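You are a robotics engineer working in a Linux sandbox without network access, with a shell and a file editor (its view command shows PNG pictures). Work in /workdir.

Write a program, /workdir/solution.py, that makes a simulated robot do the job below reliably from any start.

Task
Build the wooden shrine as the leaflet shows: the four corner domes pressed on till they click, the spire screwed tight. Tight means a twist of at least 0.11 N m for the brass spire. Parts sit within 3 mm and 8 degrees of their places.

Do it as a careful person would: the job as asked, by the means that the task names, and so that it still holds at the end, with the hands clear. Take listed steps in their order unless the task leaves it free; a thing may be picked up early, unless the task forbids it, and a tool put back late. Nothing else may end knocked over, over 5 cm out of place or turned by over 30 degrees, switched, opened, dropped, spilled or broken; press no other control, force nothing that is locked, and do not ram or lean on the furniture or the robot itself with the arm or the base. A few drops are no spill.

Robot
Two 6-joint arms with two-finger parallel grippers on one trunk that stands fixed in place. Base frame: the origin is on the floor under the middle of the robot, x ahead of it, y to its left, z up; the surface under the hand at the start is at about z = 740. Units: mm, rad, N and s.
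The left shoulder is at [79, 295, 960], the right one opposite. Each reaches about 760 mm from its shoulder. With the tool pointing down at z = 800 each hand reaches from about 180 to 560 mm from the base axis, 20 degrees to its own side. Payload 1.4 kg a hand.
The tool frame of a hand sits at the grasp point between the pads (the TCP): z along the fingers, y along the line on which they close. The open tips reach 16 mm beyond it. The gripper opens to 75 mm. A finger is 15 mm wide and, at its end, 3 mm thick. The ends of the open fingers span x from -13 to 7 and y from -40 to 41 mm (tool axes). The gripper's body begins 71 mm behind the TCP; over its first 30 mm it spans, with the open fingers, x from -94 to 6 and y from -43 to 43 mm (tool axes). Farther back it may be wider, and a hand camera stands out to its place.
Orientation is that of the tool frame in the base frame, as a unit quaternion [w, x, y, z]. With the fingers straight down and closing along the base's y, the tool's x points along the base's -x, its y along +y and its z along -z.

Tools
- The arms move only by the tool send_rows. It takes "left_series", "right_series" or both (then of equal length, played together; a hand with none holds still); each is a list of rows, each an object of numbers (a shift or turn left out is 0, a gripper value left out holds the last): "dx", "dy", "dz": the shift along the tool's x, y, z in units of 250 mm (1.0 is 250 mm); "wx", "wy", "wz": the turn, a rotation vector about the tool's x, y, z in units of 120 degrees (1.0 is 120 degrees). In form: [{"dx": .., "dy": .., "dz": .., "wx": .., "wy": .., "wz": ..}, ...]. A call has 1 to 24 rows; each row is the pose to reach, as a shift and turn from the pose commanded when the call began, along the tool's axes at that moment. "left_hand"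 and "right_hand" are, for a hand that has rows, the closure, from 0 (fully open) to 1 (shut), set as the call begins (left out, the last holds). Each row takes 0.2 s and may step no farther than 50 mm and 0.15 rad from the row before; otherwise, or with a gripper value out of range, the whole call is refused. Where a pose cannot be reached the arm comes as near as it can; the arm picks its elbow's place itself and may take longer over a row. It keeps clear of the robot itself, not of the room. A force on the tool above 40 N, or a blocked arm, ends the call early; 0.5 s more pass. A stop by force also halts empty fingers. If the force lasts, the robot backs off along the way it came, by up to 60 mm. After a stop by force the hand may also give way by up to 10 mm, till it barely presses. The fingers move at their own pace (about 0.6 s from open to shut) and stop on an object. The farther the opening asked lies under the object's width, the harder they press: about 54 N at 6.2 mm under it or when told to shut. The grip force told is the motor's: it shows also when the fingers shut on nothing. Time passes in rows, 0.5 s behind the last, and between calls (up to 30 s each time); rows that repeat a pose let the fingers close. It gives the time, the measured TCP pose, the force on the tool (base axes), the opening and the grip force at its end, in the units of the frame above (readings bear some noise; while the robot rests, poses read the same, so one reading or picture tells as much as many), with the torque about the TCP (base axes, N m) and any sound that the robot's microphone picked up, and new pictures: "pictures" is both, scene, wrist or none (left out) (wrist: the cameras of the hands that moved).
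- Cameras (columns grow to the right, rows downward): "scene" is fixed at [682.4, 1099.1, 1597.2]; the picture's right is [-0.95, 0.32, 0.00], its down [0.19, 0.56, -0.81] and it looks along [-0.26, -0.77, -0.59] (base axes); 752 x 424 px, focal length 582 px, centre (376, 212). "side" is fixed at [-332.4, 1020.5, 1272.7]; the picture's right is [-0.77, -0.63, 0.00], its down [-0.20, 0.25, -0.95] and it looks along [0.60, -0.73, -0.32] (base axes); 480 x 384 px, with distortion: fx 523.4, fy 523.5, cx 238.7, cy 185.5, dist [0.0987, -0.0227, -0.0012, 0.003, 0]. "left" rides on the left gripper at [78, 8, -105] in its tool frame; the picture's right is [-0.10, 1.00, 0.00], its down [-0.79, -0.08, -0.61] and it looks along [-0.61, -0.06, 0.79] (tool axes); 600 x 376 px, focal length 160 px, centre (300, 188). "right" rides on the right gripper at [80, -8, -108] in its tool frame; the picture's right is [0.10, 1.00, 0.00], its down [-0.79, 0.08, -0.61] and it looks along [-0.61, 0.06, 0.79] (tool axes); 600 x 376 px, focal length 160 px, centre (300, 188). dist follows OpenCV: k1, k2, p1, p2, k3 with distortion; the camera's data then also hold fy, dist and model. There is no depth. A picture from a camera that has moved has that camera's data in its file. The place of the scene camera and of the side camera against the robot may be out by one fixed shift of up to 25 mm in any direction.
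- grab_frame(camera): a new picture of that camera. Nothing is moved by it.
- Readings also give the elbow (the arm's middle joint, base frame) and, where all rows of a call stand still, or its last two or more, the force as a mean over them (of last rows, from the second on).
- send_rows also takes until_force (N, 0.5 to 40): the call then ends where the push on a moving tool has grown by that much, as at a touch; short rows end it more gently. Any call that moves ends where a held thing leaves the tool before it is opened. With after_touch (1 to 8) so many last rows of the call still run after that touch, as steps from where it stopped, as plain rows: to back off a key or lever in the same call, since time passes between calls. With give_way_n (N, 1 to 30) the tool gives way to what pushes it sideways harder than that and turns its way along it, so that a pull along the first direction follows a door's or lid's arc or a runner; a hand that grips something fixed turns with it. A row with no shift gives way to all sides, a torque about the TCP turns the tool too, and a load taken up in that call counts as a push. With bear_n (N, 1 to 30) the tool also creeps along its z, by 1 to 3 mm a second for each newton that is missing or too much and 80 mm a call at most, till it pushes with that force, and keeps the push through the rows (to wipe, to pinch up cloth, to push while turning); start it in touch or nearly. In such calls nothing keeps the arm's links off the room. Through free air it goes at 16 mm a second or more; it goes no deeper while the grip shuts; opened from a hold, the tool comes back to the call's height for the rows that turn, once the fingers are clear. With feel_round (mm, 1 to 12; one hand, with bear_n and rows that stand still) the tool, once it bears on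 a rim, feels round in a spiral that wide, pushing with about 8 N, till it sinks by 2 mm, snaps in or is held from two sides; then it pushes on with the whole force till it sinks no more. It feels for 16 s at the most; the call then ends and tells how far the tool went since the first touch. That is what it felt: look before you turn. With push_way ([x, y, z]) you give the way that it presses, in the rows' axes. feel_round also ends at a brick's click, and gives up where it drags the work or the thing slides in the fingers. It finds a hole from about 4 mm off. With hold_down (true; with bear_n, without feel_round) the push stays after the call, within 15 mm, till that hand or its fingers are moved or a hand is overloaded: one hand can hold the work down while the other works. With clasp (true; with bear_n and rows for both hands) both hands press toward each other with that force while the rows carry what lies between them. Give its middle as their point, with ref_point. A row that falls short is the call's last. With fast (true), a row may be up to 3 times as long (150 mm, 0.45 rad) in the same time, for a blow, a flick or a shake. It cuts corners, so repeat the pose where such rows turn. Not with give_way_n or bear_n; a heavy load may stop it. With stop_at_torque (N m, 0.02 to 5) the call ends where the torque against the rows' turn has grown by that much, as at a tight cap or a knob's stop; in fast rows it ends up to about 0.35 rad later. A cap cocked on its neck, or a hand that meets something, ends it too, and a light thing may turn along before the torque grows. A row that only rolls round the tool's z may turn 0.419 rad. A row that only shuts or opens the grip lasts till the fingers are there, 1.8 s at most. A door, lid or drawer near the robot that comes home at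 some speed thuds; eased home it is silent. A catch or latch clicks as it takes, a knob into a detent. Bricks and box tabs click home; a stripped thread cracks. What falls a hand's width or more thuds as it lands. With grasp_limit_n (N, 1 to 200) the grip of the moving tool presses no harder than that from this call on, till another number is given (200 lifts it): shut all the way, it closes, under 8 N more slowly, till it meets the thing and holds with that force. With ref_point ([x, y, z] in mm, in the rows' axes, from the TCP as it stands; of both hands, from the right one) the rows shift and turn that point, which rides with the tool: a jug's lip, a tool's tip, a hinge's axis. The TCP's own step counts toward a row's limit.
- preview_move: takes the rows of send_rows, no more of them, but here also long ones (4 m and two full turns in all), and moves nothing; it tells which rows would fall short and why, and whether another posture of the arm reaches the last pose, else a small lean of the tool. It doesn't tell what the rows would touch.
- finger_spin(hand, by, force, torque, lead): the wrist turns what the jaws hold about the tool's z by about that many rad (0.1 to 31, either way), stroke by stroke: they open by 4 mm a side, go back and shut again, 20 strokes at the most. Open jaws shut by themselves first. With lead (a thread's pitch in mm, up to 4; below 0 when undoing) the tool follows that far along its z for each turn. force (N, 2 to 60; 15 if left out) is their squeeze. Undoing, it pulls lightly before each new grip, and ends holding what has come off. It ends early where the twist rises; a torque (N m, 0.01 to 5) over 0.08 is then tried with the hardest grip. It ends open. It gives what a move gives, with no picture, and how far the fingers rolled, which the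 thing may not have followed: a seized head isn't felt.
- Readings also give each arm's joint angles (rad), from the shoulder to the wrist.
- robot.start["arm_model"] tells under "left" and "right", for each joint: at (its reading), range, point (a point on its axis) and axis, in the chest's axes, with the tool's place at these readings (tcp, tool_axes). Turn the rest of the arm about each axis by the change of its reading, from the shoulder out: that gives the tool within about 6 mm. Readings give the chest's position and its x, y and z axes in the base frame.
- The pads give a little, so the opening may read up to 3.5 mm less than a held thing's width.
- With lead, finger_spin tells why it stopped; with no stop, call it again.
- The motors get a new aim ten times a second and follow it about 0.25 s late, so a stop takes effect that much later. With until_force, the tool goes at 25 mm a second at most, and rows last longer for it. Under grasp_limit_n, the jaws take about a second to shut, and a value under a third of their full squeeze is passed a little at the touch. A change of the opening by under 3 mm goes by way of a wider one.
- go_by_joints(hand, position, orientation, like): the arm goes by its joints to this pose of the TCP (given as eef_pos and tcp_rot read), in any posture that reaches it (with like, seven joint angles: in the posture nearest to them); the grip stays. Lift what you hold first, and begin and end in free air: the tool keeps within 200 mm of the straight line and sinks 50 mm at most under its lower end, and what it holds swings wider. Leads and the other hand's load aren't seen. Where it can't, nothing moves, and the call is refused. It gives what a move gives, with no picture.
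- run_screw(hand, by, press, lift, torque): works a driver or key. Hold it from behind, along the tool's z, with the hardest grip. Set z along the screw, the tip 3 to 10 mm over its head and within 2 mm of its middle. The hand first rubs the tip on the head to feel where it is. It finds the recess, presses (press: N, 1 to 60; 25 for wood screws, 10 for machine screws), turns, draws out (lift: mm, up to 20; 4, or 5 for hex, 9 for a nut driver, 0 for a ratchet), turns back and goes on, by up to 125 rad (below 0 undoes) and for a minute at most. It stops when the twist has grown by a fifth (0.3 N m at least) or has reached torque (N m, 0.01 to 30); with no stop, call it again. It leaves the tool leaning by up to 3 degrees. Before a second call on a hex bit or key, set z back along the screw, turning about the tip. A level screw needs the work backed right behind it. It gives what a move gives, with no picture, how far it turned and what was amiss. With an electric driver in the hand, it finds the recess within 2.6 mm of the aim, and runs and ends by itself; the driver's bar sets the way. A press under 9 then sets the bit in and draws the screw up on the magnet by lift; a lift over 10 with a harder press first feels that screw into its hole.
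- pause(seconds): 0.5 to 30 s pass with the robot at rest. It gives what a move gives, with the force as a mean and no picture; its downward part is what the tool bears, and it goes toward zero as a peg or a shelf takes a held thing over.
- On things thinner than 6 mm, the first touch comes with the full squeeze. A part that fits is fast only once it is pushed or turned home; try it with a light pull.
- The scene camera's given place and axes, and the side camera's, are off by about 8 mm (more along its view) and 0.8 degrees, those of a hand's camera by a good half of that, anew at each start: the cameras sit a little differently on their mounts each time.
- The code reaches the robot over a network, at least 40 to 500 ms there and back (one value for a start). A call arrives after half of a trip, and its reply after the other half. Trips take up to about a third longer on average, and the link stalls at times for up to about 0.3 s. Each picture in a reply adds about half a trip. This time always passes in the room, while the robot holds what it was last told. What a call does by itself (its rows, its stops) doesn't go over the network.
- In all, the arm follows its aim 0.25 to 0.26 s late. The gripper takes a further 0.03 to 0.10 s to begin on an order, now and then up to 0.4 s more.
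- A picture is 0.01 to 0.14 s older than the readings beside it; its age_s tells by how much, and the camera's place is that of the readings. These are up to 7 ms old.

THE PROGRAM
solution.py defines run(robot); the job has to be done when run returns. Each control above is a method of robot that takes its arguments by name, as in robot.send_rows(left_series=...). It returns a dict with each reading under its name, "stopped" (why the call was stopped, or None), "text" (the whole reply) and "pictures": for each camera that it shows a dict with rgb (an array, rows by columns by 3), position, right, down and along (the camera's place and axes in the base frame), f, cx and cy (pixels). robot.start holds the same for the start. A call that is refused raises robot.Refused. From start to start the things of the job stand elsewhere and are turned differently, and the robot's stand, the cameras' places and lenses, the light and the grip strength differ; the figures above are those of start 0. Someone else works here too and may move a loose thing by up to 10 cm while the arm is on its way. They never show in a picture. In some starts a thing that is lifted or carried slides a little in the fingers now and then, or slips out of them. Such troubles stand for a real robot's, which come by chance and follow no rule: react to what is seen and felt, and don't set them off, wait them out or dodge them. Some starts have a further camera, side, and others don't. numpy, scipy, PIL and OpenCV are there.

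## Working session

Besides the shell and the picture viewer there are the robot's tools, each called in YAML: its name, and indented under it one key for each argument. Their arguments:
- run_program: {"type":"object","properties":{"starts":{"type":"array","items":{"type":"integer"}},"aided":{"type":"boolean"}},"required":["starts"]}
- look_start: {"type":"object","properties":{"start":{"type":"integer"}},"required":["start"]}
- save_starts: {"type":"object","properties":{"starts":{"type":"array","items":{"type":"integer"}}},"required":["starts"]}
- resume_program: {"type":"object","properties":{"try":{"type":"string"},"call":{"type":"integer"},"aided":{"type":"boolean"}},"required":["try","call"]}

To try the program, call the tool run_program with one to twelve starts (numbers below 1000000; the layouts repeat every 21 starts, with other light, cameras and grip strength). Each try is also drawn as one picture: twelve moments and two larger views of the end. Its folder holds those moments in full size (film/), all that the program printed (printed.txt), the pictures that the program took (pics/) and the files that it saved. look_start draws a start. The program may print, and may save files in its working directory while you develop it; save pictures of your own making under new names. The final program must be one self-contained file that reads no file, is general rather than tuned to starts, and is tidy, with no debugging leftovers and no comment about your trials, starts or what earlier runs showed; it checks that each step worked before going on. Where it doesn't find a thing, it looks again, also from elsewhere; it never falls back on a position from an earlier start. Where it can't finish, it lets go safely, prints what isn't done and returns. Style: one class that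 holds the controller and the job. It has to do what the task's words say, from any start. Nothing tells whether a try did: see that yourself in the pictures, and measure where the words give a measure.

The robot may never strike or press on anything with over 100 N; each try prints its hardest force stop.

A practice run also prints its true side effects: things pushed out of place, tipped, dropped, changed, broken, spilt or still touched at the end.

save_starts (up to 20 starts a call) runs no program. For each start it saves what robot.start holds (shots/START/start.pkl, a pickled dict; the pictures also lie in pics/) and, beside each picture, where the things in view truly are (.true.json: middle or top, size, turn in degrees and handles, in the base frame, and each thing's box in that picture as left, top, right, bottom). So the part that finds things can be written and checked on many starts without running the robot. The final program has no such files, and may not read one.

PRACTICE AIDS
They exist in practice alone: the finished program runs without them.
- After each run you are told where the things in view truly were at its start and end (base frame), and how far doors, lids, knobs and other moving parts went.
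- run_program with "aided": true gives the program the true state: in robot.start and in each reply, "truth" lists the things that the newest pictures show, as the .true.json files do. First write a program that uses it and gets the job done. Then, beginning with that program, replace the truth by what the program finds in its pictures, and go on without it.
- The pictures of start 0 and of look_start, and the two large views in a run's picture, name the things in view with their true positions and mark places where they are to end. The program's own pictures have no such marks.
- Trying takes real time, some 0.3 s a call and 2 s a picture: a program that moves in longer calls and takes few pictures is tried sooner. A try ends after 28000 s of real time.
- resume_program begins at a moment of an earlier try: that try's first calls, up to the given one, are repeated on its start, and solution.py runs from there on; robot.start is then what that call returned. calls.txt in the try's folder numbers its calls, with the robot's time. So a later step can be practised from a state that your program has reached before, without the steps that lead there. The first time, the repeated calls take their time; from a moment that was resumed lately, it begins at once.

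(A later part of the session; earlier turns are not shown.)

```bash
cd /workdir/dev; cat src/h_job.py
```

```text
    # The job.

    def rehearse(self, place):
        """How awkward the steps would be with the plinth at this pose, wherever the loose parts may lie."""
        kept = [(thing, thing.parent, thing.local) for thing in self.things]
        for part in self.parts:
            part.local = part.local if part.parent else None
        self.plinth.local, total = place, 0
        for part, step in zip(self.parts, self.steps):
            sort, target = part.kind, self.place(step.base) @ step.goal
            costs = self.reach_costs(sort, target[None], step.depth + 6)[0]
            if sort.symmetry < ROUND:
                self.add_crowding(costs, part, target, step.depth + 6)
            if part.parent:
                costs = by_family(sort, costs) + by_family(sort, self.hold_costs(part, self.place(part), 20))
            else:
                costs = costs[:, (target @ sort.holds)[:, 2, 2] < -0.72]
            total += np.clip(costs.min() - 3, 0, 8 if sort is PILLAR else 40)
            part.parent, part.local = step.base, step.goal
        for thing, parent, local in kept:
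            thing.parent, thing.local = parent, local
        return total

    def in_the_way(self, place):
        """The things that the plinth would meet as it slides to a pose."""
        body = moved(pose(6 * Z) @ between(self.plinth.local, place, 15, 0.15), PLINTH.blocks)
        return [thing for thing in self.known() if thing is not self.plinth
                and gaps(body, moved(self.place(thing), thing.kind.blocks), 10).min() < (4 if thing is self.board else 9)]

    def choose_site(self, home):
        """The pose for the plinth, within a short slide of where it first stood, at which the steps are easiest."""
        options = [(self.rehearse(self.plinth.local) - LEG_COST, self.plinth.local)]
        shifts = [0 * X, *moved(about(Z, np.arange(90, 271, 45) * DEG), 42 * X)]
        for shift, yaw in product(shifts, (0, -12, 12, -24, 24)) if options[0][0] > 0 else ():
            place = pose(shift) @ home @ about(Z, yaw * DEG)
            blockers = self.in_the_way(place)
            if self.board not in blockers and self.beyond_board(moved(place, PLINTH.blocks)).max() < 5:
                options.append((self.rehearse(place) + abs(yaw) / 12 + 4 * len(blockers), place))
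        return min(options, key=lambda option: option[0])[1]

    def lay_aside(self, part, spot):
        leg = self.plan(part, self.steps[self.parts.index(part)], spot)
        if leg is None:
            raise RuntimeError(f'the {part.kind.name} cannot be laid aside')
        self.carry(part, leg)

    def slide_plinth(self, place):
        if len(between(self.plinth.local, place, 8, 0.08)) > 1:
            for part in self.in_the_way(place):
                if part in self.parts:
                    self.lay_aside(part, place[:3, 3])
            start, leg = self.plinth.local, self.plan(self.plinth, record(base=None, goal=place, depth=0))
            if leg is None:
                raise RuntimeError('the plinth is out of reach')
            self.take(self.plinth, leg)
            try:
                self.steer(leg.arm, place @ inverse(start) @ self.tool(leg.arm), within=4)
            finally:
                leg.arm.trim = np.zeros(6)
                self.let_go(leg.arm, None)
                self.register(self.plinth, self.plinth.local, [self.snap(leg.arm)])

    def make_room(self, part):
        """Brings a part within reach, by laying aside the fewest parts that are in the way or else by shifting it."""
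        spot = self.middle(part)
        others = [other for other in self.parts if other is not part and other.local is not None
                  and other.parent in (None, self.board) and other.kind not in PLATES]
        others = sorted(others, key=lambda other: norm(self.middle(other) - spot))[:5]
        group = min((group for count in range(5) for group in combinations(others, count)),
                    key=lambda group: self.hold_costs(part, self.place(part), 20, *group).min() + LEG_COST * len(group))
        if len(group) != 1 and part.parent is None and (stroke := self.plan_rake(part)):
            return self.rake(part, stroke)
        if not group:
            self.lose(part, 'is out of reach')
        for other in group:
            self.lay_aside(other, spot)

    def choose(self, step):
        """The free part of the step's kind that is nearest to its place. A missing one is searched for."""
        used = [other.part for other in self.steps if other.done]
        free = [part for part in self.parts if part.kind is step.kind and part not in used]
        if all(part.local is None for part in free) and step.searches < 2:
            step.searches += 1
            self.search(free[:1])
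        free = [part for part in free if part.local is not None]
        if not free:
            raise RuntimeError(f'the {step.kind.name} is nowhere to be seen')
        return min(free, key=lambda part: norm(self.place(part)[:3, 3] - (self.place(step.base) @ step.goal)[:3, 3]))

    def do_step(self, step):
        """Brings a part to the step's place, in as many legs as it takes, till it is seen to sit there."""
        for _ in range(7):
            part = step.part = self.choose(step)
            miss = self.misfit(part, step)
            if miss.sits or step.turned and part.parent is step.base:
                self.assume(part, step.base, miss.goal, spread_about(np.eye(4), 0.4, 0.3))
                if step.kind is SPIRE:
                    self.screw(step)
                step.done = True
                return
            if (miss.above > 2.5 or not miss.near) and (leg := self.plan(part, step)):
                self.carry(part, leg)
            elif miss.near:
                self.reseat(step)
            else:
                self.make_room(part)
        raise RuntimeError(f'the {step.kind.name} does not sit right')

    def fasten_domes(self):
        """Presses the fitted domes once more, the latest first, while one has not clicked or has popped off again."""
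        fitted = [step for step in self.steps if step.kind is DOME and step.done]
        for step in fitted[::-1]:
            if self.snaps - self.pops < len(fitted) and step.done:
                self.persist(self.reseat, step, attempts=2)

    def review(self):
        """Looks from two sides at the fitted parts that can still be mended. The step of a shifted one is open again."""
        fitted = [step for step in self.steps if step.done
                  and (step.kind in (LAMP, DOME, CREST) or self.roof.parent is not self.plinth)]
        for step in fitted:
            self.doubt(step.part, self.leeway(step.part) / 4)
        things = self.plinth, *[step.part for step in fitted]
        scores = [self.inspect(self.middle(self.plinth) + 80 * Z, 270, (-0.8, side, 0.7), *things) for side in (0.6, -0.6)]
        for step, marks in zip(fitted, zip(*[view[1:] for view in scores if (view[0] or 0) > 0.4])):
            step.done = self.misfit(step.part, step).sits
            if not self.shows(step.part, marks):
                self.forget(step.part)

    def free_hands(self):
        """Ends what the hands were doing when a setback came."""
        for arm in self.arms:
            if arm.held:
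                self.grip(arm, 0)
                self.check_grip(arm)
                self.deliver(arm)
            elif arm.engaged:
                self.grip(arm, max(arm.opening, arm.leg.opening if arm.leg else 0))
                self.draw_back(arm)

    def persist(self, task, *arguments, attempts=8):
        """Takes a task up again after each setback, shunning the hand's pose at it. Tells whether it has been done."""
        self.snags = []
        for _ in range(attempts):
            try:
                self.free_hands()
                lost = [part for part in self.parts if part.haunts]
                if lost:
                    self.search(lost)
                task(*arguments)
                return True
            except (RuntimeError, ValueError) as setback:
                print(f'Setback: {setback}.')
                self.snags += [moved(self.tool(arm), EYE) for arm in self.arms if arm.engaged or arm.adrift]
        return False

    def survey(self):
        return (all(self.persist(self.calibrate, arm, attempts=3) for arm in self.arms)
                and self.persist(self.find_board, attempts=4) and self.persist(self.find_leaflet, attempts=4)
                and self.persist(self.find_slab, self.plinth, [DARK], 43, attempts=4)
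                and self.persist(self.search, self.parts, attempts=3))

    def build_storey(self, steps):
        """Does steps in their order. A small part that fails or shifts gets another turn after the others."""
        for _ in range(3):
            for step in steps:
                if not step.done and not self.persist(self.do_step, step) and step.kind in (ROOF, *TIERS):
                    return False
                if step.kind in (DOME, SPIRE):
                    self.fasten_domes()
            self.persist(self.review, attempts=2)
            if all(step.done for step in steps):
                return True
        return False

    def build(self):
        if not self.survey():
            return
        home = self.plinth.local
        for _ in range(2):
            self.persist(self.slide_plinth, self.choose_site(home), attempts=4)
        if self.build_storey([step for step in self.steps if step.base is self.plinth and step.kind is not ROOF]):
            self.build_storey(self.steps)
            for _ in range(2):
                self.fasten_domes()

    def finish(self):
        """Puts back what is still held, takes the hands clear and tells what is not done."""
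        for arm in self.arms:
            if arm.held:
                arm.leg.tries = PATIENCE
        for arm in self.arms:
            if not self.persist(self.park, arm, attempts=3) and arm.held:
                with suppress(RuntimeError):
                    self.let_go(arm, None)
        left = [f'the {step.kind.name} is not fitted' for step in self.steps if not step.done]
        if self.snaps - self.pops < sum(step.done for step in self.steps if step.kind is DOME):
            left.append('not every dome has clicked on')
        print('Not done: ' + '; '.join(left) + '.' if left else 'The shrine is built.')


def run(robot):
    builder = ShrineBuilder(robot)
    try:
        builder.build()
    finally:
        builder.finish()
```

```bash
cd /workdir/dev; cat src/g_handle.py
```

```text
    # Handling.

    def forget(self, part):
        leg = part.parent.leg if part.parent in self.arms else None
        part.haunts = [leg.source, (leg.step and leg.step.base, leg.goal)] if leg else [(part.parent, part.local)]
        part.parent = part.local = None
        for arm in self.arms:
            arm.held = None if arm.held is part else arm.held
        for step in self.steps:
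            step.done &= step.part is not part

    def lose(self, part, why):
        if part is not self.plinth:
            self.forget(part)
        raise RuntimeError(f'the {part.kind.name} {why}')

    def confirm(self, arm, part, needed=0.36):
        """Makes sure by sight that a part is in front of the fingers. Of a plate they see too little to tell."""
        if (self.look(arm, part)[0] or 0) < needed and part.kind not in (*PLATES, PLINTH):
            self.lose(part, 'is not where it was')

    def check_grip(self, arm):
        if arm.opening < 0.6 * arm.leg.width - 1.5:
            self.lose(arm.held, 'is not in the fingers')

    def approach(self, arm, part, local, opening):
        """Brings the tool to a pose near a part, and makes sure by sight that the part is still there."""
        expected, rolls = self.middle(part), part.parent is None and part.kind.symmetry == ROUND
        tools = self.place(part) @ local @ pose(np.outer([0, -20, -40], Z))
        self.travel(arm, self.roomiest(arm, tools, opening, 16), opening)
        self.confirm(arm, part, max(0.36, rolls * (0.54 - 0.12 * part.failures)))
        shift = norm(self.middle(part) - expected)
        if shift > 15:
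            raise RuntimeError(f'the {part.kind.name} has been moved')
        arm.engaged = True
        if shift > 4:
            self.glide(arm, self.within_reach(arm, self.place(part) @ local))

    def take(self, part, leg):
        arm = leg.arm
        arm.leg, leg.source, leg.tries, leg.snaps, leg.eyes = leg, (part.parent, part.local), 0, self.snaps, [arm]
        self.approach(arm, part, leg.hold @ STANDOFF, leg.opening)
        self.steer(arm, self.place(part) @ leg.hold @ pose(-(14 if part is self.plinth else 7) * Z), within=3, tries=2)
        if norm(self.tool(arm)[:3, 3] - (self.place(part) @ leg.hold)[:3, 3]) > 22:
            raise RuntimeError(f'the hand is held up on its way to the {part.kind.name}')
        self.confirm(arm, part, 0.2)
        self.steer(arm, self.place(part) @ leg.hold, tries=4)
        self.grip(arm, 0)
        if arm.opening < 0.6 * leg.width - 1.5:
            self.lose(part, 'was missed by the fingers')
        offset = twist(pose(-PAD) @ inverse(self.tool(arm)) @ self.place(part) @ leg.hold @ pose(PAD)) * [1, 0, 1, 0, 1, 0]
        self.assume(part, arm, pose(PAD + offset[:3], offset[3:]) @ pose(-PAD) @ inverse(leg.hold), 0)
        rock = 2 if part.kind.symmetry == ROUND else 0.5
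        self.doubt(part, spread_about(inverse(part.local) @ pose(PAD), (1, 0.4, 1), (rock, 1 + rock / 2, rock)))
        arm.held = part

    def lift(self, arm, height):
        self.steer(arm, self.within_reach(arm, pose(height * Z) @ self.tool(arm)), within=4, tries=2)
        self.check_grip(arm)
        self.look(arm, arm.held)

    def let_go(self, arm, base):
        """Eases off, opens the fingers and draws back."""
        part = arm.held
        self.glide(arm, self.tool(arm), force=0.5 + ROOF_WEIGHT * (part is self.roof))
        place = self.place(part)
        self.assume(part, base, inverse(self.place(base)) @ place, level_spread(part.kind.shape, place, 2, 3))
        arm.held = None
        self.grip(arm, arm.leg.opening)
        self.draw_back(arm)

    def draw_back(self, arm):
        arm.engaged = False
        self.glide(arm, self.within_reach(arm, pose(4 * Z) @ self.tool(arm) @ STANDOFF), pace=9)

    def set_down(self, arm):
        part, place = arm.held, arm.leg.goal
        self.travel(arm, pose(22 * Z) @ place @ inverse(part.local))
        self.look(arm, part)
        self.check_grip(arm)
        tool, point = place @ inverse(part.local), moved(part.local, part.kind.shape.middle)
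        self.steer(arm, pose(7 * Z) @ tool, point, 2)
        self.glide(arm, pose(-2 * Z) @ tool, point, 1, 3)
        self.let_go(arm, None)
        self.register(part, self.resting(part.kind, part.local))
        self.confirm(arm, part)

    def misfit(self, part, step):
        """How high a part is over a step's place, which of the like places is nearest, and whether it sits there."""
        local = inverse(self.place(step.base)) @ self.place(part)
        goals = step.goal @ about(Z, np.arange(step.kind.symmetry) * 2 * np.pi / step.kind.symmetry)
        goal = max(goals, key=lambda goal: (goal * local)[:3, :3].sum())
        shift = moved(local, step.kind.shape.middle) - moved(goal, step.kind.shape.middle)
        angle = twist(inverse(goal) @ local)[3:5 if step.kind.symmetry == ROUND else 6]
        return record(above=shift[2], goal=goal, near=part.parent is step.base and norm(shift[:2]) < 15,
                      sits=norm(shift[:2]) < 2.4 and -6 < shift[2] < 2.5 and norm(angle) < 7 * DEG)

    def over_socket(self, arm, height):
        """The tool's pose with the held part so high over its place."""
        return self.place(arm.leg.step.base) @ pose(Z * height) @ arm.leg.goal @ inverse(arm.held.local)

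    def watch(self, arm):
        """Brings the other camera to the side of the fingers, from where it shows if the held part has slid."""
        other, point, across = self.other(arm), moved(self.place(arm.held), 8 * Z), self.tool(arm)[:3, 1]
        across = across * np.sign(across @ (other.shoulder[:3, 3] - point))
        arm.leg.eyes = [other, arm] if self.face(point, 150, across + 0.5 * Z, arm.held, other) else [arm]

    def look_at_work(self, arm, part):
        return [self.look(eye, arm.leg.step.base, part)[1] for eye in arm.leg.eyes]

    def line_up(self, arm, clear):
        """Brings the held part by sight to just over its socket, by way of a height at which it is clear of it."""
        part, step = arm.held, arm.leg.step
        for number, height in enumerate((clear, step.depth + 5, step.depth + 5, None)):
            self.look_at_work(arm, part)
            self.check_grip(arm)
            miss = self.place(part)[:3, 3] - (self.over_socket(arm, step.depth + 5) @ part.local)[:3, 3]
            if number and norm(miss * [1, 1, 0.25]) < 0.3 + 1.2 * number:
                return
            if height:
                self.steer(arm, self.within_reach(arm, self.over_socket(arm, height)), part.local[:3, 3], 1.2)
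        raise RuntimeError(f'the {part.kind.name} cannot be lined up')

    def sink(self, arm, tool):
        """Lowers a part that has entered its socket for as long as it follows, and gives the height that is left."""
        part, step = arm.held, arm.leg.step
        point, up = part.local[:3, 3], self.place(step.base)[:3, 2]
        before = step.depth
        while True:
            height = (moved(self.tool(arm), point) - moved(tool, point)) @ up
            if height > before - 3 or before < step.depth and height < 3:
                return height
            if part.kind in TIERS and height < step.depth - 8 <= before:
                self.grip(arm, 0, LOOSE_GRIP)
            self.glide(arm, pose(up * (height - 9 if height > 11 else -1)) @ tool, point, 1, 4)
            before = height

    def stir(self, arm, tool):
        """Lowers the held part. Where it stalls it is circled, leaning into its socket. Tells if it has gone in."""
        step, point = arm.leg.step, arm.held.local[:3, 3]
        foot, up = moved(tool, point), self.place(step.base)[:3, 2]
        lean = 0 if step.kind is ROOF else -2.5 if step.kind in (*TIERS, DOME, SPIRE) else 2.5
        enough = step.depth - 9 if step.kind in TIERS else 3
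        sight = unit(foot - moved(tool, EYE)) * [1, 1, 0]
        centre, phase, radius = np.zeros(3), self.random.uniform(0, 2 * np.pi), 1 if step.kind is ROOF else 2.2
        self.glide(arm, pose(up * (step.depth - 4)) @ tool, point, 0.3, 3)
        for half in range(5):
            height = self.sink(arm, tool)
            if height < enough:
                return True
            inside, start = height < step.depth - 3, moved(self.tool(arm), point)
            angles = (half + np.arange(1, 8)[:, None] / 7) * np.pi
            ways = (X * np.cos(angles + phase) + Y * np.sin(angles + phase)) * ramp(angles, 0, 1.2)
            shifts = (ways + 0.5 * np.outer(ways @ sight, sight)) * (1.5 if inside else radius)
            spins = np.cross(Z, ways) * (1 if inside else lean) + Z * np.sin(2.3 * angles)
            offsets = pose(foot + centre + shifts + up * min(height - 1, step.depth), spins * DEG) @ pose(-foot)
            self.guide(arm, offsets @ tool, point, 3 if step.kind is DOME else 1.5 + inside * half / 2)
            end = moved(self.tool(arm), point)
            centre -= 0.4 * (end - foot - 0.6 * shifts[-1]) * [1, 1, 0]
            radius = min(radius * np.clip((2 + 0.7 * half) / (norm((end - start)[:2]) + 0.1), 0.7, 1.3), 4.5)
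        return self.sink(arm, tool) < enough

    def insert(self, arm):
        """Comes to the held part's place from the roomiest side, and works the part in."""
        part, step = arm.held, arm.leg.step
        clear = step.depth + (18 if part.kind in TIERS else 6)
        sides = pose([0 * X, *moved(about(Z, np.arange(8) * 45 * DEG), 15 * X)])
        tools = sides @ self.within_reach(arm, self.over_socket(arm, clear + 14))
        self.travel(arm, self.roomiest(arm, tools, arm.opening, 9))
        self.watch(arm)
        for attempt in range(4):
            arm.leg.snaps = self.snaps
            self.line_up(arm, clear)
            tool = pose(self.random.normal(0, (0.4, 0.4, 0)) * attempt) @ self.over_socket(arm, 0)
            if self.stir(arm, tool) and self.is_in(arm):
                return self.leave_fitted(arm)
            for thing in part, step.base:
                self.doubt(thing, self.leeway(thing) * (0.15 * (attempt + 1)) ** 2)
            self.lift(arm, clear + 7 - self.misfit(part, step).above)
        arm.leg.tries += 1 + (arm.leg.source[0] is None)
        raise RuntimeError(f'the {part.kind.name} does not go in')

    def press(self, arm):
        """Presses a held dome onto its pin, and tells whether it has clicked."""
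        for force in (5, 8):
            if self.snaps == arm.leg.snaps:
                self.glide(arm, self.over_socket(arm, -1), arm.held.local[:3, 3], force)
        return self.snaps > arm.leg.snaps

    def is_in(self, arm):
        if arm.held.kind is DOME:
            return self.press(arm)
        self.look_at_work(arm, arm.held)
        return self.misfit(arm.held, arm.leg.step).above < arm.leg.step.depth - 2.5

    def leave_fitted(self, arm):
        """Lets go of a part in its socket and checks that it stays."""
        part, step = arm.held, arm.leg.step
        step.turned = 0
        self.let_go(arm, step.base)
        self.assume(part, step.base, self.misfit(part, step).goal, spread_about(np.eye(4), 0.7, 1))
        if not self.shows(part, self.look_at_work(arm, part)):
            self.lose(part, 'has not stayed in its place')

    @staticmethod
    def shows(part, scores):
        """Whether the scores of some views bear out a fitted part. One view alone may take a hole for a round part."""
        scores = [score for score in scores if score is not None] or [1]
        return np.mean(scores) > 0.5 if part.kind.symmetry == ROUND else max(scores) > 0.25

    def deliver(self, arm):
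        """Ends the leg of a held part. After repeated setbacks, the part goes back to where it was taken from."""
        leg = arm.leg
        leg.tries += 1
        if leg.tries > PATIENCE:
            base, leg.goal = leg.source
            leg.step = base and record(kind=arm.held.kind, base=base, goal=leg.goal, depth=10)
        if leg.step:
            self.insert(arm)
        else:
            self.set_down(arm)

    def carry(self, part, leg):
        part.failures += 0.5
        self.take(part, leg)
        self.lift(leg.arm, 24)
        self.deliver(leg.arm)
        part.failures -= 0.5

    def reseat(self, step):
        """Presses a fitted dome home once more. Any other part is set straight between loosely closed fingers."""
        if step.part.parent is not step.base:
            raise RuntimeError(f'the {step.kind.name} has left its place')
        part, goal = step.part, self.misfit(step.part, step).goal
        self.assume(part, step.base, goal, spread_about(np.eye(4), 0.7, 1))
        leg = self.plan(part, step)
        if not leg:
            raise RuntimeError(f'the fitted {step.kind.name} cannot be pinched')
        arm, leg.step, leg.goal = leg.arm, step, goal
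        if step.kind is DOME:
            self.take(part, leg)
            self.press(arm)
            return self.leave_fitted(arm)
        arm.leg = leg
        self.approach(arm, part, leg.hold @ STANDOFF, leg.opening)
        for back, opening in ((7, leg.opening), (0, leg.width + 3)):
            self.look(arm, step.base)
            self.steer(arm, self.place(step.base) @ goal @ leg.hold @ pose(-back * Z))
            self.grip(arm, opening)
        self.grip(arm, leg.opening)
        self.draw_back(arm)
        self.assume(part, step.base, goal, spread_about(np.eye(4), 0.7, 1))

    def rake(self, part, stroke):
        """Shifts a part with a fingertip, and looks where it has got to."""
        arm, start = stroke.arm, self.place(part)
        part.failures += 0.5
        self.approach(arm, part, inverse(start) @ pose(25 * Z) @ stroke.tool, 0)
        tools = pose(moved(self.place(part) @ inverse(start), stroke.tips) - stroke.tips[0]) @ stroke.tool
        self.steer(arm, pose((7 if stroke.force else 18) * Z) @ tools[0], stroke.point, 1.5)
        for force in (stroke.force / 3, stroke.force):
            self.glide(arm, tools[0], stroke.point, force, 5)
        path = np.concatenate([between(a, b, 6, 1) for a, b in zip(tools, tools[1:])])
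        self.guide(arm, path, stroke.point, stroke.force)
        for tool in tools[-1], pose(25 * Z) @ path[-1 if stroke.force else -3]:
            self.glide(arm, tool, stroke.point, 0, 5)
        arm.engaged = False
        part.local = stroke.end
        self.forget(part)
        self.search([part])

    def plan_strokes(self, part):
        """The arm, the hold and the range of turns about the spire's axis that suit best."""
        costs = self.hold_costs(part, self.place(part), 5).reshape(2, ROUND, -1)
        worst = np.maximum.accumulate([np.roll(costs, count, 1) for count in range(11)])[1:]
        worst += 9 / np.arange(1, 11)[:, None, None, None]
        count, number, hold = np.unravel_index(worst.argmin(), (10, 2, len(SPIRE.holds)))
        if np.isinf(worst.min()):
            raise RuntimeError('the spire cannot be turned')
        return self.arms[number], SPIRE.holds[hold], (count + 1) * 15 * DEG

    def turn_spire(self, arm, step, hold, start, end, force=0):
        """Turns the hand clockwise about the spire from one angle to another, and gives the twist that it then reads."""
        angles = np.linspace(start, end, int(abs(end - start) / 0.1) + 2)[1:]
        self.guide(arm, self.place(step.part) @ about(Z, -angles) @ hold, PAD, force)
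        return (arm.torque - np.cross(arm.reading[:3, :3] @ PAD, arm.force) / 1000)[2]

    def tighten(self, arm, step, hold, stroke, idle):
        """One stroke, up to where the spire is tight. Near the end it goes slowly and bears down to steady the roof."""
        angle, force, felt = 0, 0, [0, 0, 0]
        while angle < stroke - 0.04 and np.mean(felt) < TIGHT_TWIST:
            near = felt[-1] > 0.6 * TIGHT_TWIST or 0.97 < step.turned / THREAD < 1.15
            stride, force = min(0.05 if near else 0.18, stroke - angle), min(force + 3, BEARING if near else 1)
            felt = felt[1:] + [self.turn_spire(arm, step, hold, angle, angle + stride, force) - idle]
            angle += stride
            step.turned += stride
        self.glide(arm, self.tool(arm))
        return angle, np.mean(felt) >= TIGHT_TWIST

    def screw(self, step):
        """Turns the spire stroke by stroke till the twist is well over what the same turn takes with open fingers."""
        part, stalls = step.part, 0
        arm, hold, stroke = self.plan_strokes(part)
        self.approach(arm, part, hold @ STANDOFF, 44)
        self.steer(arm, self.place(part) @ hold)
        marks, angle = np.linspace(0, stroke, 15), stroke
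        idle = np.mean([self.turn_spire(arm, step, hold, *pair) for pair in zip(marks, marks[1:])][1:])
        while stalls < 3:
            if step.turned > 2.5 * THREAD:
                raise RuntimeError('the spire does not come tight')
            self.turn_spire(arm, step, hold, angle, 0)
            self.look(arm, part, self.roof)
            self.steer(arm, self.place(part) @ hold, within=1.2)
            self.grip(arm, 0)
            if arm.opening < 15:
                self.lose(part, 'is not in the fingers')
            angle, tight = self.tighten(arm, step, hold, stroke, idle)
            stalls += tight * (1 if step.turned < 0.8 * THREAD else 3)
            part.local = pose(-Z * PITCH * angle / (2 * np.pi)) @ part.local
            self.grip(arm, 44)
        self.draw_back(arm)
        self.doubt(self.roof, 4 * self.leeway(self.roof))
```

```bash
cd /workdir/dev; cat src/d_core.py
```

```text
# What the filter holds for an arm: each link's misplacement, the joints' sag and play, and the camera's mount.
LINK_ERRORS, SAG, BACKLASH, PLAY, MOUNT = slice(0, 36), slice(36, 42), slice(42, 48), slice(48, 54), slice(54, 60)
PLAY_SPREAD = np.array([0.12, 0.035, 0.035, 0.05, 0.05, 0.05]) * DEG
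ARM_SPREAD = np.concatenate(
    [np.r_[10, 4, 4, DEG, DEG, DEG]]
    + [np.r_[1.2, 1.2, 1.2, (0.25 + axis * offset) * DEG] for axis, offset in zip(AXES[1:], (1, 1, 3, 3, 3))]
    + [np.array([0.01, 0.05, 0.05, 0.5, 0.8, 0.8]) * DEG, np.full(6, 0.08 * DEG), PLAY_SPREAD,
       np.r_[4, 4, 9, np.full(3, 0.45 * DEG)]])
ROW_KEYS, ROW_UNITS = ('dx', 'dy', 'dz', 'wx', 'wy', 'wz'), np.repeat([250, 120 * DEG], 3)
TRAIL = np.array([0.14, 0.3, 0.22, 0.18, 0.24, 0.2]) * DEG
STIFFNESS = np.array([80, 80, 80, 11, 11, 11]) * 1000.0
STRETCHED = -0.82
TUCKED = np.array([0, -0.15, -0.05, -0.15, 0, 0])
STANDOFF = pose(-50 * Z)
JAW_ROOM = 12
ROOF_WEIGHT = 1.5
LOOSE_GRIP = 5
THREAD, PITCH, TIGHT_TWIST, BEARING = 6 * np.pi, 1, 0.2, 8
LEG_COST = 5
PATIENCE = 3


class ShrineBuilder:
    """The controller and the job. A step that goes wrong raises RuntimeError and is taken up again."""

    def __init__(self, robot):
        self.robot = robot
        self.things = []
        self.views = []
        self.snags = []
        self.snaps = self.pops = 0
        self.random = np.random.default_rng(0)
        self.arms = [self.new_arm('left', 1, 0), self.new_arm('right', -1, len(ARM_SPREAD))]
        self.plinth, self.board, self.leaflet = (self.new_thing(sort) for sort in (PLINTH, BOARD, LEAFLET))
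        self.parts = [self.new_thing(step[0]) for step in STEPS]
        self.roof = next(part for part in self.parts if part.kind is ROOF)
        self.steps = [record(kind=sort, base=self.roof if base is ROOF else self.plinth, goal=goal, depth=depth,
                             part=None, done=False, turned=0, searches=0) for sort, base, goal, depth, _ in STEPS]
        self.covariance = np.diag(np.r_[ARM_SPREAD, ARM_SPREAD, np.ones(6 * len(self.things))] ** 2)
        self.unknown_height = 190
        self.read(robot.start)
        for arm in self.arms:
            arm.aim = arm.reading
            arm.mount = inverse(arm.reading) @ picture_pose(robot.start['pictures'][arm.name])

    @staticmethod
    def new_arm(name, side, index):
        return record(name=name, side=side, index=index, shoulder=pose((60, 300 * side, 960)), held=None, leg=None,
                      errors=np.zeros(len(ARM_SPREAD)), settled=np.zeros(6), trim=np.zeros(6), ground=None,
                      engaged=False, adrift=False)

    def new_thing(self, sort):
        thing = record(index=2 * len(ARM_SPREAD) + 6 * len(self.things), kind=sort, parent=None, local=None,
                       failures=0, haunts=[])
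        self.things.append(thing)
        return thing

    def other(self, arm):
        return self.arms[arm is self.arms[0]]

    # Where things are.

    def chain(self, arm, angles):
        """The true pose of the tool at these joint readings, and how it hangs on the filter's state."""
        torques = gravity_torques(angles)
        leaning = np.tanh(torques / 0.05)
        angles = angles + arm.errors[SAG] * torques + arm.errors[BACKLASH] * leaning + arm.errors[PLAY]
        errors = arm.errors[LINK_ERRORS].reshape(6, 6)
        frame, links = arm.shoulder, []
        for link, joint in zip(pose(LINKS + errors[:, :3], errors[:, 3:]), pose(spin=AXES * angles[:, None])):
            links.append(adjoint(frame @ link))
            frame = frame @ link @ joint
        joints = np.transpose([link[:, 3:] @ axis for link, axis in zip(links, AXES)])
        slopes = np.zeros((6, len(self.covariance)))
        slopes[:, arm.index:arm.index + PLAY.stop] = np.hstack(links + [joints * torques, joints * leaning, joints])
        return frame @ FLANGE, slopes

    def tool(self, arm):
        return self.chain(arm, arm.angles)[0]

    def camera(self, arm, angles):
        place, slopes = self.chain(arm, angles)
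        place = place @ arm.mount @ pose(*arm.errors[MOUNT].reshape(2, 3))
        slopes[:, arm.index:][:, MOUNT] = adjoint(place)
        return place, slopes

    def locate(self, thing):
        if thing is None:
            return np.eye(4), np.zeros((6, len(self.covariance)))
        if thing in self.arms:
            return self.chain(thing, thing.angles)
        place, slopes = self.locate(thing.parent)
        place = place @ thing.local
        slopes[:, thing.index:thing.index + 6] = adjoint(place)
        return place, slopes

    def place(self, thing):
        return self.locate(thing)[0]

    def middle(self, thing):
        return moved(self.place(thing), thing.kind.shape.middle)

    def known(self):
        return [thing for thing in self.things if thing.local is not None]

    def assume(self, thing, parent, local, spread):
        """Starts the estimate of a thing afresh, as a pose on a hand, on another thing or in the room."""
        own = slice(thing.index, thing.index + 6)
        thing.parent, thing.local = parent, local
        self.covariance[own] = self.covariance[:, own] = 0
        self.covariance[own, own] = spread

    def doubt(self, thing, spread):
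        own = slice(thing.index, thing.index + 6)
        self.covariance[own, own] += spread

    def leeway(self, thing):
        """The ways in which a thing may have moved unseen: by sliding in the fingers, in its socket, or by a nudge."""
        if thing.parent in self.arms:
            rock = 3 if thing.kind.symmetry == ROUND else 0.7
            return spread_about(inverse(thing.local) @ pose(PAD), (4, 0.4, 4), (rock, 6, rock))
        if thing.parent is not None:
            return spread_about(np.eye(4), (0.6, 0.6, 2), 1.2 + 3 * Y * (thing.kind is SCREEN))
        if thing in (self.plinth, self.board, self.roof):
            return level_spread(thing.kind.shape, thing.local, (5, 5, 0.5), (0.4, 0.4, 2.5))
        rise, tilt = (0.7, 1) if self.lies_flat(thing.kind, thing.local) else (2.5, 5)
        return level_spread(thing.kind.shape, thing.local, (3.5, 3.5, rise), (tilt, tilt, 6))

    def settle(self, arm, angles):
        """The joints' play is forgotten as the arm moves."""
        keep = np.exp(-norm(angles - arm.settled) / np.array([0.03, 0.15, 0.15, 0.15, 0.15, 0.15]))
        own = np.arange(arm.index + PLAY.start, arm.index + PLAY.stop)
        arm.settled = angles
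        arm.errors[PLAY] *= keep
        self.covariance[own] *= keep[:, None]
        self.covariance[:, own] *= keep
        self.covariance[own, own] += (1 - keep ** 2) * PLAY_SPREAD ** 2

    def refresh(self, view):
        """Brings a view's camera pose and bodies up to what is known now."""
        self.settle(view.arm, view.angles)
        view.camera = self.camera(view.arm, view.angles)[0]
        view.bodies = {thing.index: (thing.kind.shape, self.place(thing)) for thing in self.known()}
        view.bodies.update({arm.index: (hand, self.chain(arm, angles)[0]) for arm, angles, hand in view.hands})
        return view

    def backing(self, view, thing, place):
        """How well the parts that stand on a thing show where they would be with the thing at this pose."""
        spread = spread_about(np.eye(4), 0.7, 0.5)
        fits = [fit([view], part.kind.shape, place @ part.local, spread, part.index) for part in self.parts if part.parent is thing]
        return sum(found.score * found.size for found in fits) / (sum(found.size for found in fits) + 30)

    def track(self, view, thing, guess=None, needed=0):
        """Fits a thing in a view and feeds the filter. Gives the fit's score, or None if too little of it shows."""
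        self.refresh(view)
        body = thing.kind.shape
        place, slopes = self.locate(thing)
        slopes = adjoint(inverse(place)) @ (slopes - self.camera(view.arm, view.angles)[1])
        distance = norm(moved(place, body.middle) - view.camera[:3, 3])
        spread = slopes @ self.covariance @ slopes.T + spread_about(pose(body.middle), distance / 900, 0.12)
        start = place if guess is None else guess
        found = fit([view], body, start, spread, thing.index)
        if found.size < 25:
            return None
        if found.score < (0.85 if thing.parent is self.other(view.arm) else 0.6) or found.surprise > 20:
            leeway = self.leeway(thing)
            other = fit([view], body, start, spread + leeway, thing.index)
            if (other.size > 25 and (body.radius < 100 or other.size > 200 and other.surprise < 18)
                    and other.score > max(other.needed, found.score + (0.12 if found.surprise < 30 else -0.02))
                    and self.backing(view, thing, other.place) >= self.backing(view, thing, found.place) - 0.02):
                self.doubt(thing, leeway)
                found, spread = other, spread + leeway
        if found.score > max(needed, found.needed):
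            change = twist(inverse(place) @ found.place)
            left = inverse(inverse(spread) + found.information) + np.diag(np.repeat([1, 1e-5], 3)) * (0.04 * norm(change)) ** 2
            gain = self.covariance @ slopes.T @ inverse(spread)
            self.covariance -= gain @ (spread - left) @ gain.T
            self.covariance = (self.covariance + self.covariance.T) / 2
            change = gain @ change
            for arm in self.arms:
                arm.errors += change[arm.index:arm.index + len(ARM_SPREAD)]
            for each in self.known():
                each.local = each.local @ pose(*change[each.index:each.index + 6].reshape(2, 3))
        return found.score

    def follow(self, view, thing):
        """Takes up the new place of a big thing if the view clearly shows that it has been shoved aside."""
        body = thing.kind.shape
        guess = max((sweep([view], body, thing.local @ about(Z, yaw * DEG), 105, thing.index) for yaw in (0, -12, 12)),
                    key=lambda trial: trial[0])[1]
        found = fit([view], body, guess, level_spread(body, guess, (10, 10, 2.5), (1, 1, 6)), thing.index)
        if found.score < 0.68 or found.size < 300 or found.surprise > 30:
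            return None
        self.register(thing, found.place)
        return self.track(view, thing)

    # Looking.

    def snap(self, arm):
        """Takes a picture with a hand's camera. A stretched arm is first given time to come to rest."""
        if arm.angles[2] < STRETCHED - 0.04:
            self.send(arm, [arm.aim] * 8)
        picture = self.robot.grab_frame(camera=arm.name)['pictures'][arm.name]
        self.note_reading(arm, picture_pose(picture) @ inverse(arm.mount))
        hands = [(each, each.angles, solid(body + fingers(each.opening - 2) + fingers(each.opening + 4)))
                 for each, body in ((arm, RAIL), (self.other(arm), RAIL + PALM))]
        view = self.refresh(record(arm=arm, angles=arm.angles, hands=hands, rgb=np.asarray(picture['rgb']),
                                   focal=picture['f'], centre=np.array([picture['cx'], picture['cy']]) - 0.5))
        pixels = np.mgrid[4:view.rgb.shape[1]:12, 4:view.rgb.shape[0]:12].reshape(2, -1).T
        rays, eye = sight_lines(view, pixels), view.camera[:3, 3]
        spots = eye + rays * (eye[2] - TABLE) / np.maximum(-rays[:, 2:], 1e-3)
        bare = np.isinf(cast(view.bodies.values(), eye, rays)[0]) & self.on_table(spots)
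        if bare.sum() > 60 or arm.ground is None:
            colours = cv2.blur(view.rgb, (5, 5))[pixels[bare, 1], pixels[bare, 0]] + 1.0
            arm.ground = np.median(colours / colours[:, 1:2], 0)
        view.maps, view.sharpness = colour_maps(view.rgb, arm.ground), sharpness(view.rgb)
        return view

    def look(self, arm, *things):
        """Takes a picture, updates the big things and the given ones, and gives the scores of the latter."""
        view = self.snap(arm)
        scores = {}
        for thing in (self.plinth, self.board, self.roof, *things):
            if thing.local is not None and thing.index not in scores:
                self.doubt(thing, self.leeway(thing) * (0.07 if thing in things else 0.02) ** 2)
                if thing in things or norm(self.middle(thing) - view.camera[:3, 3]) < 520:
                    score = self.track(view, thing)
                    if thing in (self.plinth, self.roof) and thing.parent is None and (score or 1) < 0.35:
                        score = self.follow(view, thing) or score
                    scores[thing.index] = score
        self.views = self.views[-45:] + [self.refresh(view)]
        return [scores[thing.index] for thing in things]

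    def on_table(self, spots, margin=0):
        if self.board.local is None:
            return (np.abs(spots[..., :2] - [500, -50]) < [250, 480]).all(-1)
        spots = moved(inverse(self.board.local), spots)[..., :2]
        return ((spots > TABLE_REACH[0] + margin) & (spots < TABLE_REACH[1] - margin)).all(-1)

    def beyond_board(self, spots):
        return (np.abs(moved(inverse(self.board.local), spots)[..., :2]) - BOARD_HALF).max(-1)

    # Moving.

    @staticmethod
    def note_reading(arm, reading):
        arm.reading = reading
        arm.angles = joint_angles(inverse(arm.shoulder) @ reading)

    def read(self, reply):
        for arm in self.arms:
            spin = Rotation.from_quat(np.roll(reply[arm.name + '_tcp_rot'], -1)).as_rotvec()
            self.note_reading(arm, pose(reply[arm.name + '_eef_pos'], spin))
            arm.opening = reply[arm.name + '_opening']
            arm.force, arm.torque = np.array(reply[arm.name + '_contact_force']), np.array(reply[arm.name + '_torque'])
        heard = ' '.join(line for line in reply['text'].splitlines() if line.startswith('heard'))
        self.snaps += heard.count('snap')
        self.pops += heard.count('pop')

    def order(self, control, **arguments):
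        try:
            reply = control(**arguments)
        except self.robot.Refused as refusal:
            raise RuntimeError(f'a move was refused: {refusal}') from refusal
        self.read(reply)
        return reply

    def reset_aim(self, arm):
        """Makes the present pose the commanded one, from which the next rows count."""
        aim = arm.reading
        with suppress(RuntimeError):
            self.order(self.robot.go_by_joints, hand=arm.name, position=aim[:3, 3].tolist(),
                       orientation=np.roll(Rotation.from_matrix(aim[:3, :3]).as_quat(), 1).tolist())
            arm.aim, arm.adrift = aim, False

    def send(self, arm, aims, opening=None, **options):
        """Sends the arm through poses given as it reads them. Strides too long for a row are split."""
        if opening is not None:
            options[arm.name + '_hand'] = float(np.clip(1 - opening / 75, 0, 1))
        aims = np.concatenate([between(a, b, 48, 0.145) for a, b in zip([arm.aim, *aims], aims)])
        for start in range(0, len(aims), 24):
            chunk = aims[start:start + 24]
            rows = [dict(zip(ROW_KEYS, (twist(inverse(arm.aim) @ aim) / ROW_UNITS).tolist())) for aim in chunk]
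            reply = self.order(self.robot.send_rows, **{arm.name + '_series': rows}, **options)
            arm.aim, short = chunk[-1], 'hand out of reach' in reply['text']
            if reply['stopped'] or short:
                arm.aim, arm.adrift = arm.reading, short
                raise RuntimeError(reply['stopped'] or 'the arm falls short')

    def grip(self, arm, opening, force=200):
        self.send(arm, [arm.aim] * 2, opening, grasp_limit_n=force)

    def readings_for(self, arm, tool):
        """The pose that the arm reads when its tool truly is at the given one."""
        reading = arm.shoulder @ link_frames(self.angles_for(arm, tool))[-1]
        for _ in range(3):
            reading = reading @ inverse(self.chain(arm, joint_angles(inverse(arm.shoulder) @ reading))[0]) @ tool
        return reading

    def guide(self, arm, tools, point, force):
        """Leads the tool through true poses while a point on it bears down with a force.

        Each joint's aim runs ahead by its friction, and by what the joint gives under the force.
        """
        angles = joint_angles(inverse(arm.shoulder) @ self.readings_for(arm, tools[-1]) @ inverse(tools[-1]) @ tools)
        frames = link_frames(angles[-1])
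        push = Z * (force - ROOF_WEIGHT * (arm.held is self.roof))
        torques = [frame[:3, :3] @ axis @ np.cross(push, moved(frames[-1], point) - frame[:3, 3])
                   for frame, axis in zip(frames, AXES)]
        leads = [np.zeros(6)]
        for stride in np.diff(angles, axis=0, prepend=[arm.angles]):
            leads.append(np.clip(leads[-1] + 1.5 * stride, -TRAIL, TRAIL))
        self.send(arm, arm.shoulder @ link_frames(angles + leads[1:] + arm.trim + torques / STIFFNESS)[-1])
        return angles[-1] - arm.angles

    def glide(self, arm, tool, point=PAD, force=0, pace=12):
        """Goes straight to a pose by so many mm a row, and gives by how much the joints fall short."""
        return self.guide(arm, between(self.tool(arm), tool, pace, 0.08), point, force)

    def steer(self, arm, tool, point=PAD, within=1.5, tries=3):
        """Goes to a pose through free air, and trims the joints' aims till a point on the tool is where it should be."""
        for _ in range(tries):
            miss = twist(pose(-point) @ inverse(self.tool(arm)) @ tool @ pose(point))
            if norm(tool[:3, :3] @ miss[:3] * [1, 1, 0.6]) < within and norm(miss[3:]) < 0.7 * within * DEG:
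                break
            arm.trim = np.clip(arm.trim + 0.6 * self.glide(arm, tool, point), -2 * DEG, 2 * DEG)

    @staticmethod
    def rough_model(arm):
        """The shoulder's true pose and the offsets of the joints, which is all that planning needs."""
        errors = arm.errors[LINK_ERRORS].reshape(6, 6)
        return arm.shoulder @ pose(errors[0, :3], errors[0, 3:]), np.r_[0, (errors[1:, 3:] * AXES[1:]).sum(1)]

    def angles_for(self, arm, tools):
        shoulder, offsets = self.rough_model(arm)
        return joint_angles(inverse(shoulder) @ tools) - offsets

    def arm_blocks(self, arm, angles, opening):
        """The blocks that the arm and its load fill, for each of some postures."""
        shoulder, offsets = self.rough_model(arm)
        frames = [shoulder @ frame for frame in link_frames(angles + offsets)]
        jaws = corners(fingers(0))
        apart = np.multiply.outer(np.broadcast_to(opening, len(angles)), Y / 2)
        blocks = [moved(frames[2], FOREARM), moved(frames[3], WRIST), moved(frames[6], corners(PALM)),
                  moved(frames[6] @ pose(apart), jaws[:2]), moved(frames[6] @ pose(-apart), jaws[2:])]
        if arm.held:
            blocks.append(moved(frames[6] @ arm.held.local, arm.held.kind.blocks))
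        return np.concatenate(blocks, 1)

    def bulk(self, arm):
        """The room that an arm takes up as it stands, with the berth that the robot keeps around its elbow."""
        frames = link_frames(arm.angles)
        return np.concatenate([self.arm_blocks(arm, arm.angles[None], arm.opening)[0]]
                              + [moved(arm.shoulder @ frame, berth) for frame, berth in zip(frames[1:], BERTHS)])

    def obstacles(self, *skipped):
        blocks = [BENCH] + [moved(self.place(thing), thing.kind.blocks) for thing in self.known()
                            if thing not in skipped and thing.parent not in self.arms]
        blocks += [moved(self.place(parent) @ local, part.kind.blocks) for part in self.parts for parent, local in part.haunts]
        blocks.append(UNSEEN_ROOM if self.leaflet.local is None else moved(self.board.local, ROOM))
        if self.unknown_height:
            blocks.append(corners(box(GROUND, 0, TABLE + self.unknown_height, 400, 900, 600)))
        return np.concatenate(blocks)

    def route(self, arm, goal, opening):
        """Postures that lead to the goal with room to spare, by way of raised or drawn-in ones if need be."""
        blocks = np.concatenate([self.obstacles(), self.bulk(self.other(arm))])
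        ends = np.array([arm.angles, goal])
        bodies = self.arm_blocks(arm, ends, opening)
        room = clearance(bodies, blocks, 40)
        checked = {}

        def free(a, b):
            key = a.tobytes() + b.tobytes()
            if key not in checked:
                path = self.arm_blocks(arm, np.linspace(a, b, int(np.abs(b - a).max() / 0.03) + 2), opening)
                away = [norm(path - body).max((1, 2)) for body in bodies]
                need = np.min([gap - 0.3 * abs(gap) - 1 + 0.12 * way for gap, way in zip(room, away)], 0)
                checked[key] = (clearance(path, blocks, 25) >= np.minimum(need, 22)).all()
            return checked[key]

        def stops(angles, extra):
            tucked = np.r_[angles[0], TUCKED[1:5], angles[5]]
            raised = joint_angles(pose(np.outer([30, 70, 120, 180], Z)) @ link_frames(angles)[-1])
            options = [angles, *raised[joint_room(raised) > 0.05]]
            options += [start + (tucked - start) * share for start in options[::2] for share in (0.2, 0.5, 1, 1.3)]
            options += [angles - lift * np.eye(6)[1] for lift in (0.15, 0.35)]
            return options + list(angles + self.random.normal([0, -0.2, 0, 0, 0, 0], 0.15, (extra, 6)))

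        for extra in (0, 40):
            paths = [np.array([ends[0], a, b, ends[1]]) for a, b in product(*[stops(end, extra) for end in ends])]
            for path in sorted(paths, key=lambda path: norm(np.diff(path, axis=0) * [2, 2, 2, 1, 1, 1]).sum()):
                if joint_room(path[1:]).min() > -0.01 and free(*path[:2]) and free(*path[2:]) and free(*path[1:3]):
                    return path
        raise RuntimeError('no free way for the arm')

    def swing(self, arm, goal, opening=None):
        path = self.route(arm, goal, max(arm.opening, opening or 0))
        if norm(arm.aim[:3, 3] - arm.reading[:3, 3]) < 25:
            path[0] = joint_angles(inverse(arm.shoulder) @ arm.aim)
        fine = np.concatenate([np.linspace(a, b, 200) for a, b in zip(path, path[1:])])
        tools = link_frames(fine)[-1]
        ways = inverse(tools[:-1]) @ tools[1:]
        rows = np.maximum(norm(ways[:, :3, 3]) / 45, Rotation.from_matrix(ways[:, :3, :3]).magnitude() / 0.135)
        rows /= np.minimum(0.3 + 0.6 * np.minimum(np.cumsum(rows), rows.sum() - np.cumsum(rows)), 1)
        clock = np.r_[0, np.cumsum(rows)]
        ticks = np.linspace(0, clock[-1], int(clock[-1]) + 2)[1:]
        angles = np.transpose([np.interp(ticks, clock, joint) for joint in fine.T])
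        arm.trim = np.zeros(6)
        self.send(arm, arm.shoulder @ link_frames(angles)[-1], opening)
        if arm.adrift:
            self.reset_aim(arm)

    def park(self, arm):
        rest = TUCKED + [0.3 * arm.side, 0, 0, 0, 0, 0]
        if norm(arm.angles - rest) > 0.1:
            self.swing(arm, rest)

    def within_reach(self, arm, tool):
        """The pose itself, or else the same with the least lean about the pads that the arm can reach."""
        pad = moved(tool, PAD)
        axis = unit(np.cross(pad - arm.shoulder[:3, 3], Z))
        tools = pose(pad, np.outer(np.arange(20) * DEG, axis)) @ pose(-pad) @ tool
        return tools[np.minimum(joint_room(self.angles_for(arm, tools)), 0.05).argmax()]

    def roomiest(self, arm, tools, opening, enough):
        """The first of some poses that leaves the arm enough room, or else the one that leaves it most."""
        angles = self.angles_for(arm, tools)
        room = gaps(self.arm_blocks(arm, angles, opening), self.obstacles(), enough)
        return tools[np.where(joint_room(angles) > 0.03, room, -np.inf).argmax()]

    def travel(self, arm, tool, opening=None):
        """Parks the idle arm and goes to a pose. If this arm bars the other's way, it is drawn in first."""
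        if not self.other(arm).held:
            try:
                self.park(self.other(arm))
            except RuntimeError:
                self.park(arm)
                self.park(self.other(arm))
        self.swing(arm, joint_angles(inverse(arm.shoulder) @ self.readings_for(arm, self.within_reach(arm, tool))), opening)

    def face(self, point, distance, way, thing=None, only=None, roll=None):
        """Brings a free hand's camera to where it sees a point, as nearly from the given way as it can.

        Next to a busy hand, it shuts its fingers and may look sideways, so as to come nearer.
        """
        busy = [arm for arm in self.arms if arm.held]
        glances, opening = ((0, -0.8, 0.8, -1.25, 1.25), 4) if busy else ((0,), 75)
        yaws, leans, reaches, glances = np.array(list(product(
            range(-180, 180, 15), range(-10, 80, 10), (1, 1.2, 1.5, 2, 2.5), glances))).T
        turns = pose(point, np.outer(yaws * DEG, Z)) @ about(Y, -leans * DEG) @ DOWN
        bodies = [(each.kind.shape, self.place(each)) for each in self.known() if each is not thing]
        bodies += [(solid(PALM + fingers(arm.opening)), self.tool(arm)) for arm in busy]
        options = []
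        for arm in [only] if only else [arm for arm in self.arms if not arm.held]:
            spots = 0.88 * distance * reaches[:, None] * (np.outer(glances, X) - 0.53 * Y + Z)
            tools = turns @ pose(-moved(arm.mount, spots))
            angles, back = self.angles_for(arm, tools), unit((tools @ arm.mount)[:, :3, 3] - point)
            hidden = sum(np.isfinite(cast(bodies, point + shift, back)[0]) for shift in 10 * np.array([X, Y, -X, -Y]))
            costs = 3 * norm(back - unit(np.asarray(way))) + 3 * reaches + 0.7 * hidden + 0.25 * norm(angles - arm.angles)
            costs += 0 if roll is None else 2 * np.abs(angles[:, 5] - roll)
            best = np.argsort(costs)
            best = best[(joint_room(angles[best]) > 0.1) & (angles[best, 2] > STRETCHED)][:800]
            if len(best):
                body = self.arm_blocks(arm, angles[best], opening)
                clear = clearance(body, self.obstacles(), 30) > 20
                for each in busy:
                    clear &= gaps(body, self.bulk(each), 55) > 50
                options += [(costs[i], arm, tools[i]) for i in best[clear][:9:4]]
        for _, arm, tool in sorted(options, key=lambda option: option[0]):
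            with suppress(RuntimeError):
                self.travel(arm, tool, opening)
                return arm
        return None

    def inspect(self, point, distance, way, *things):
        """Looks at a point from another place, if there is one to look from."""
        arm = self.face(point, distance, way, *things[:1])
        return self.look(arm, *things) if arm else [None] * len(things)
```

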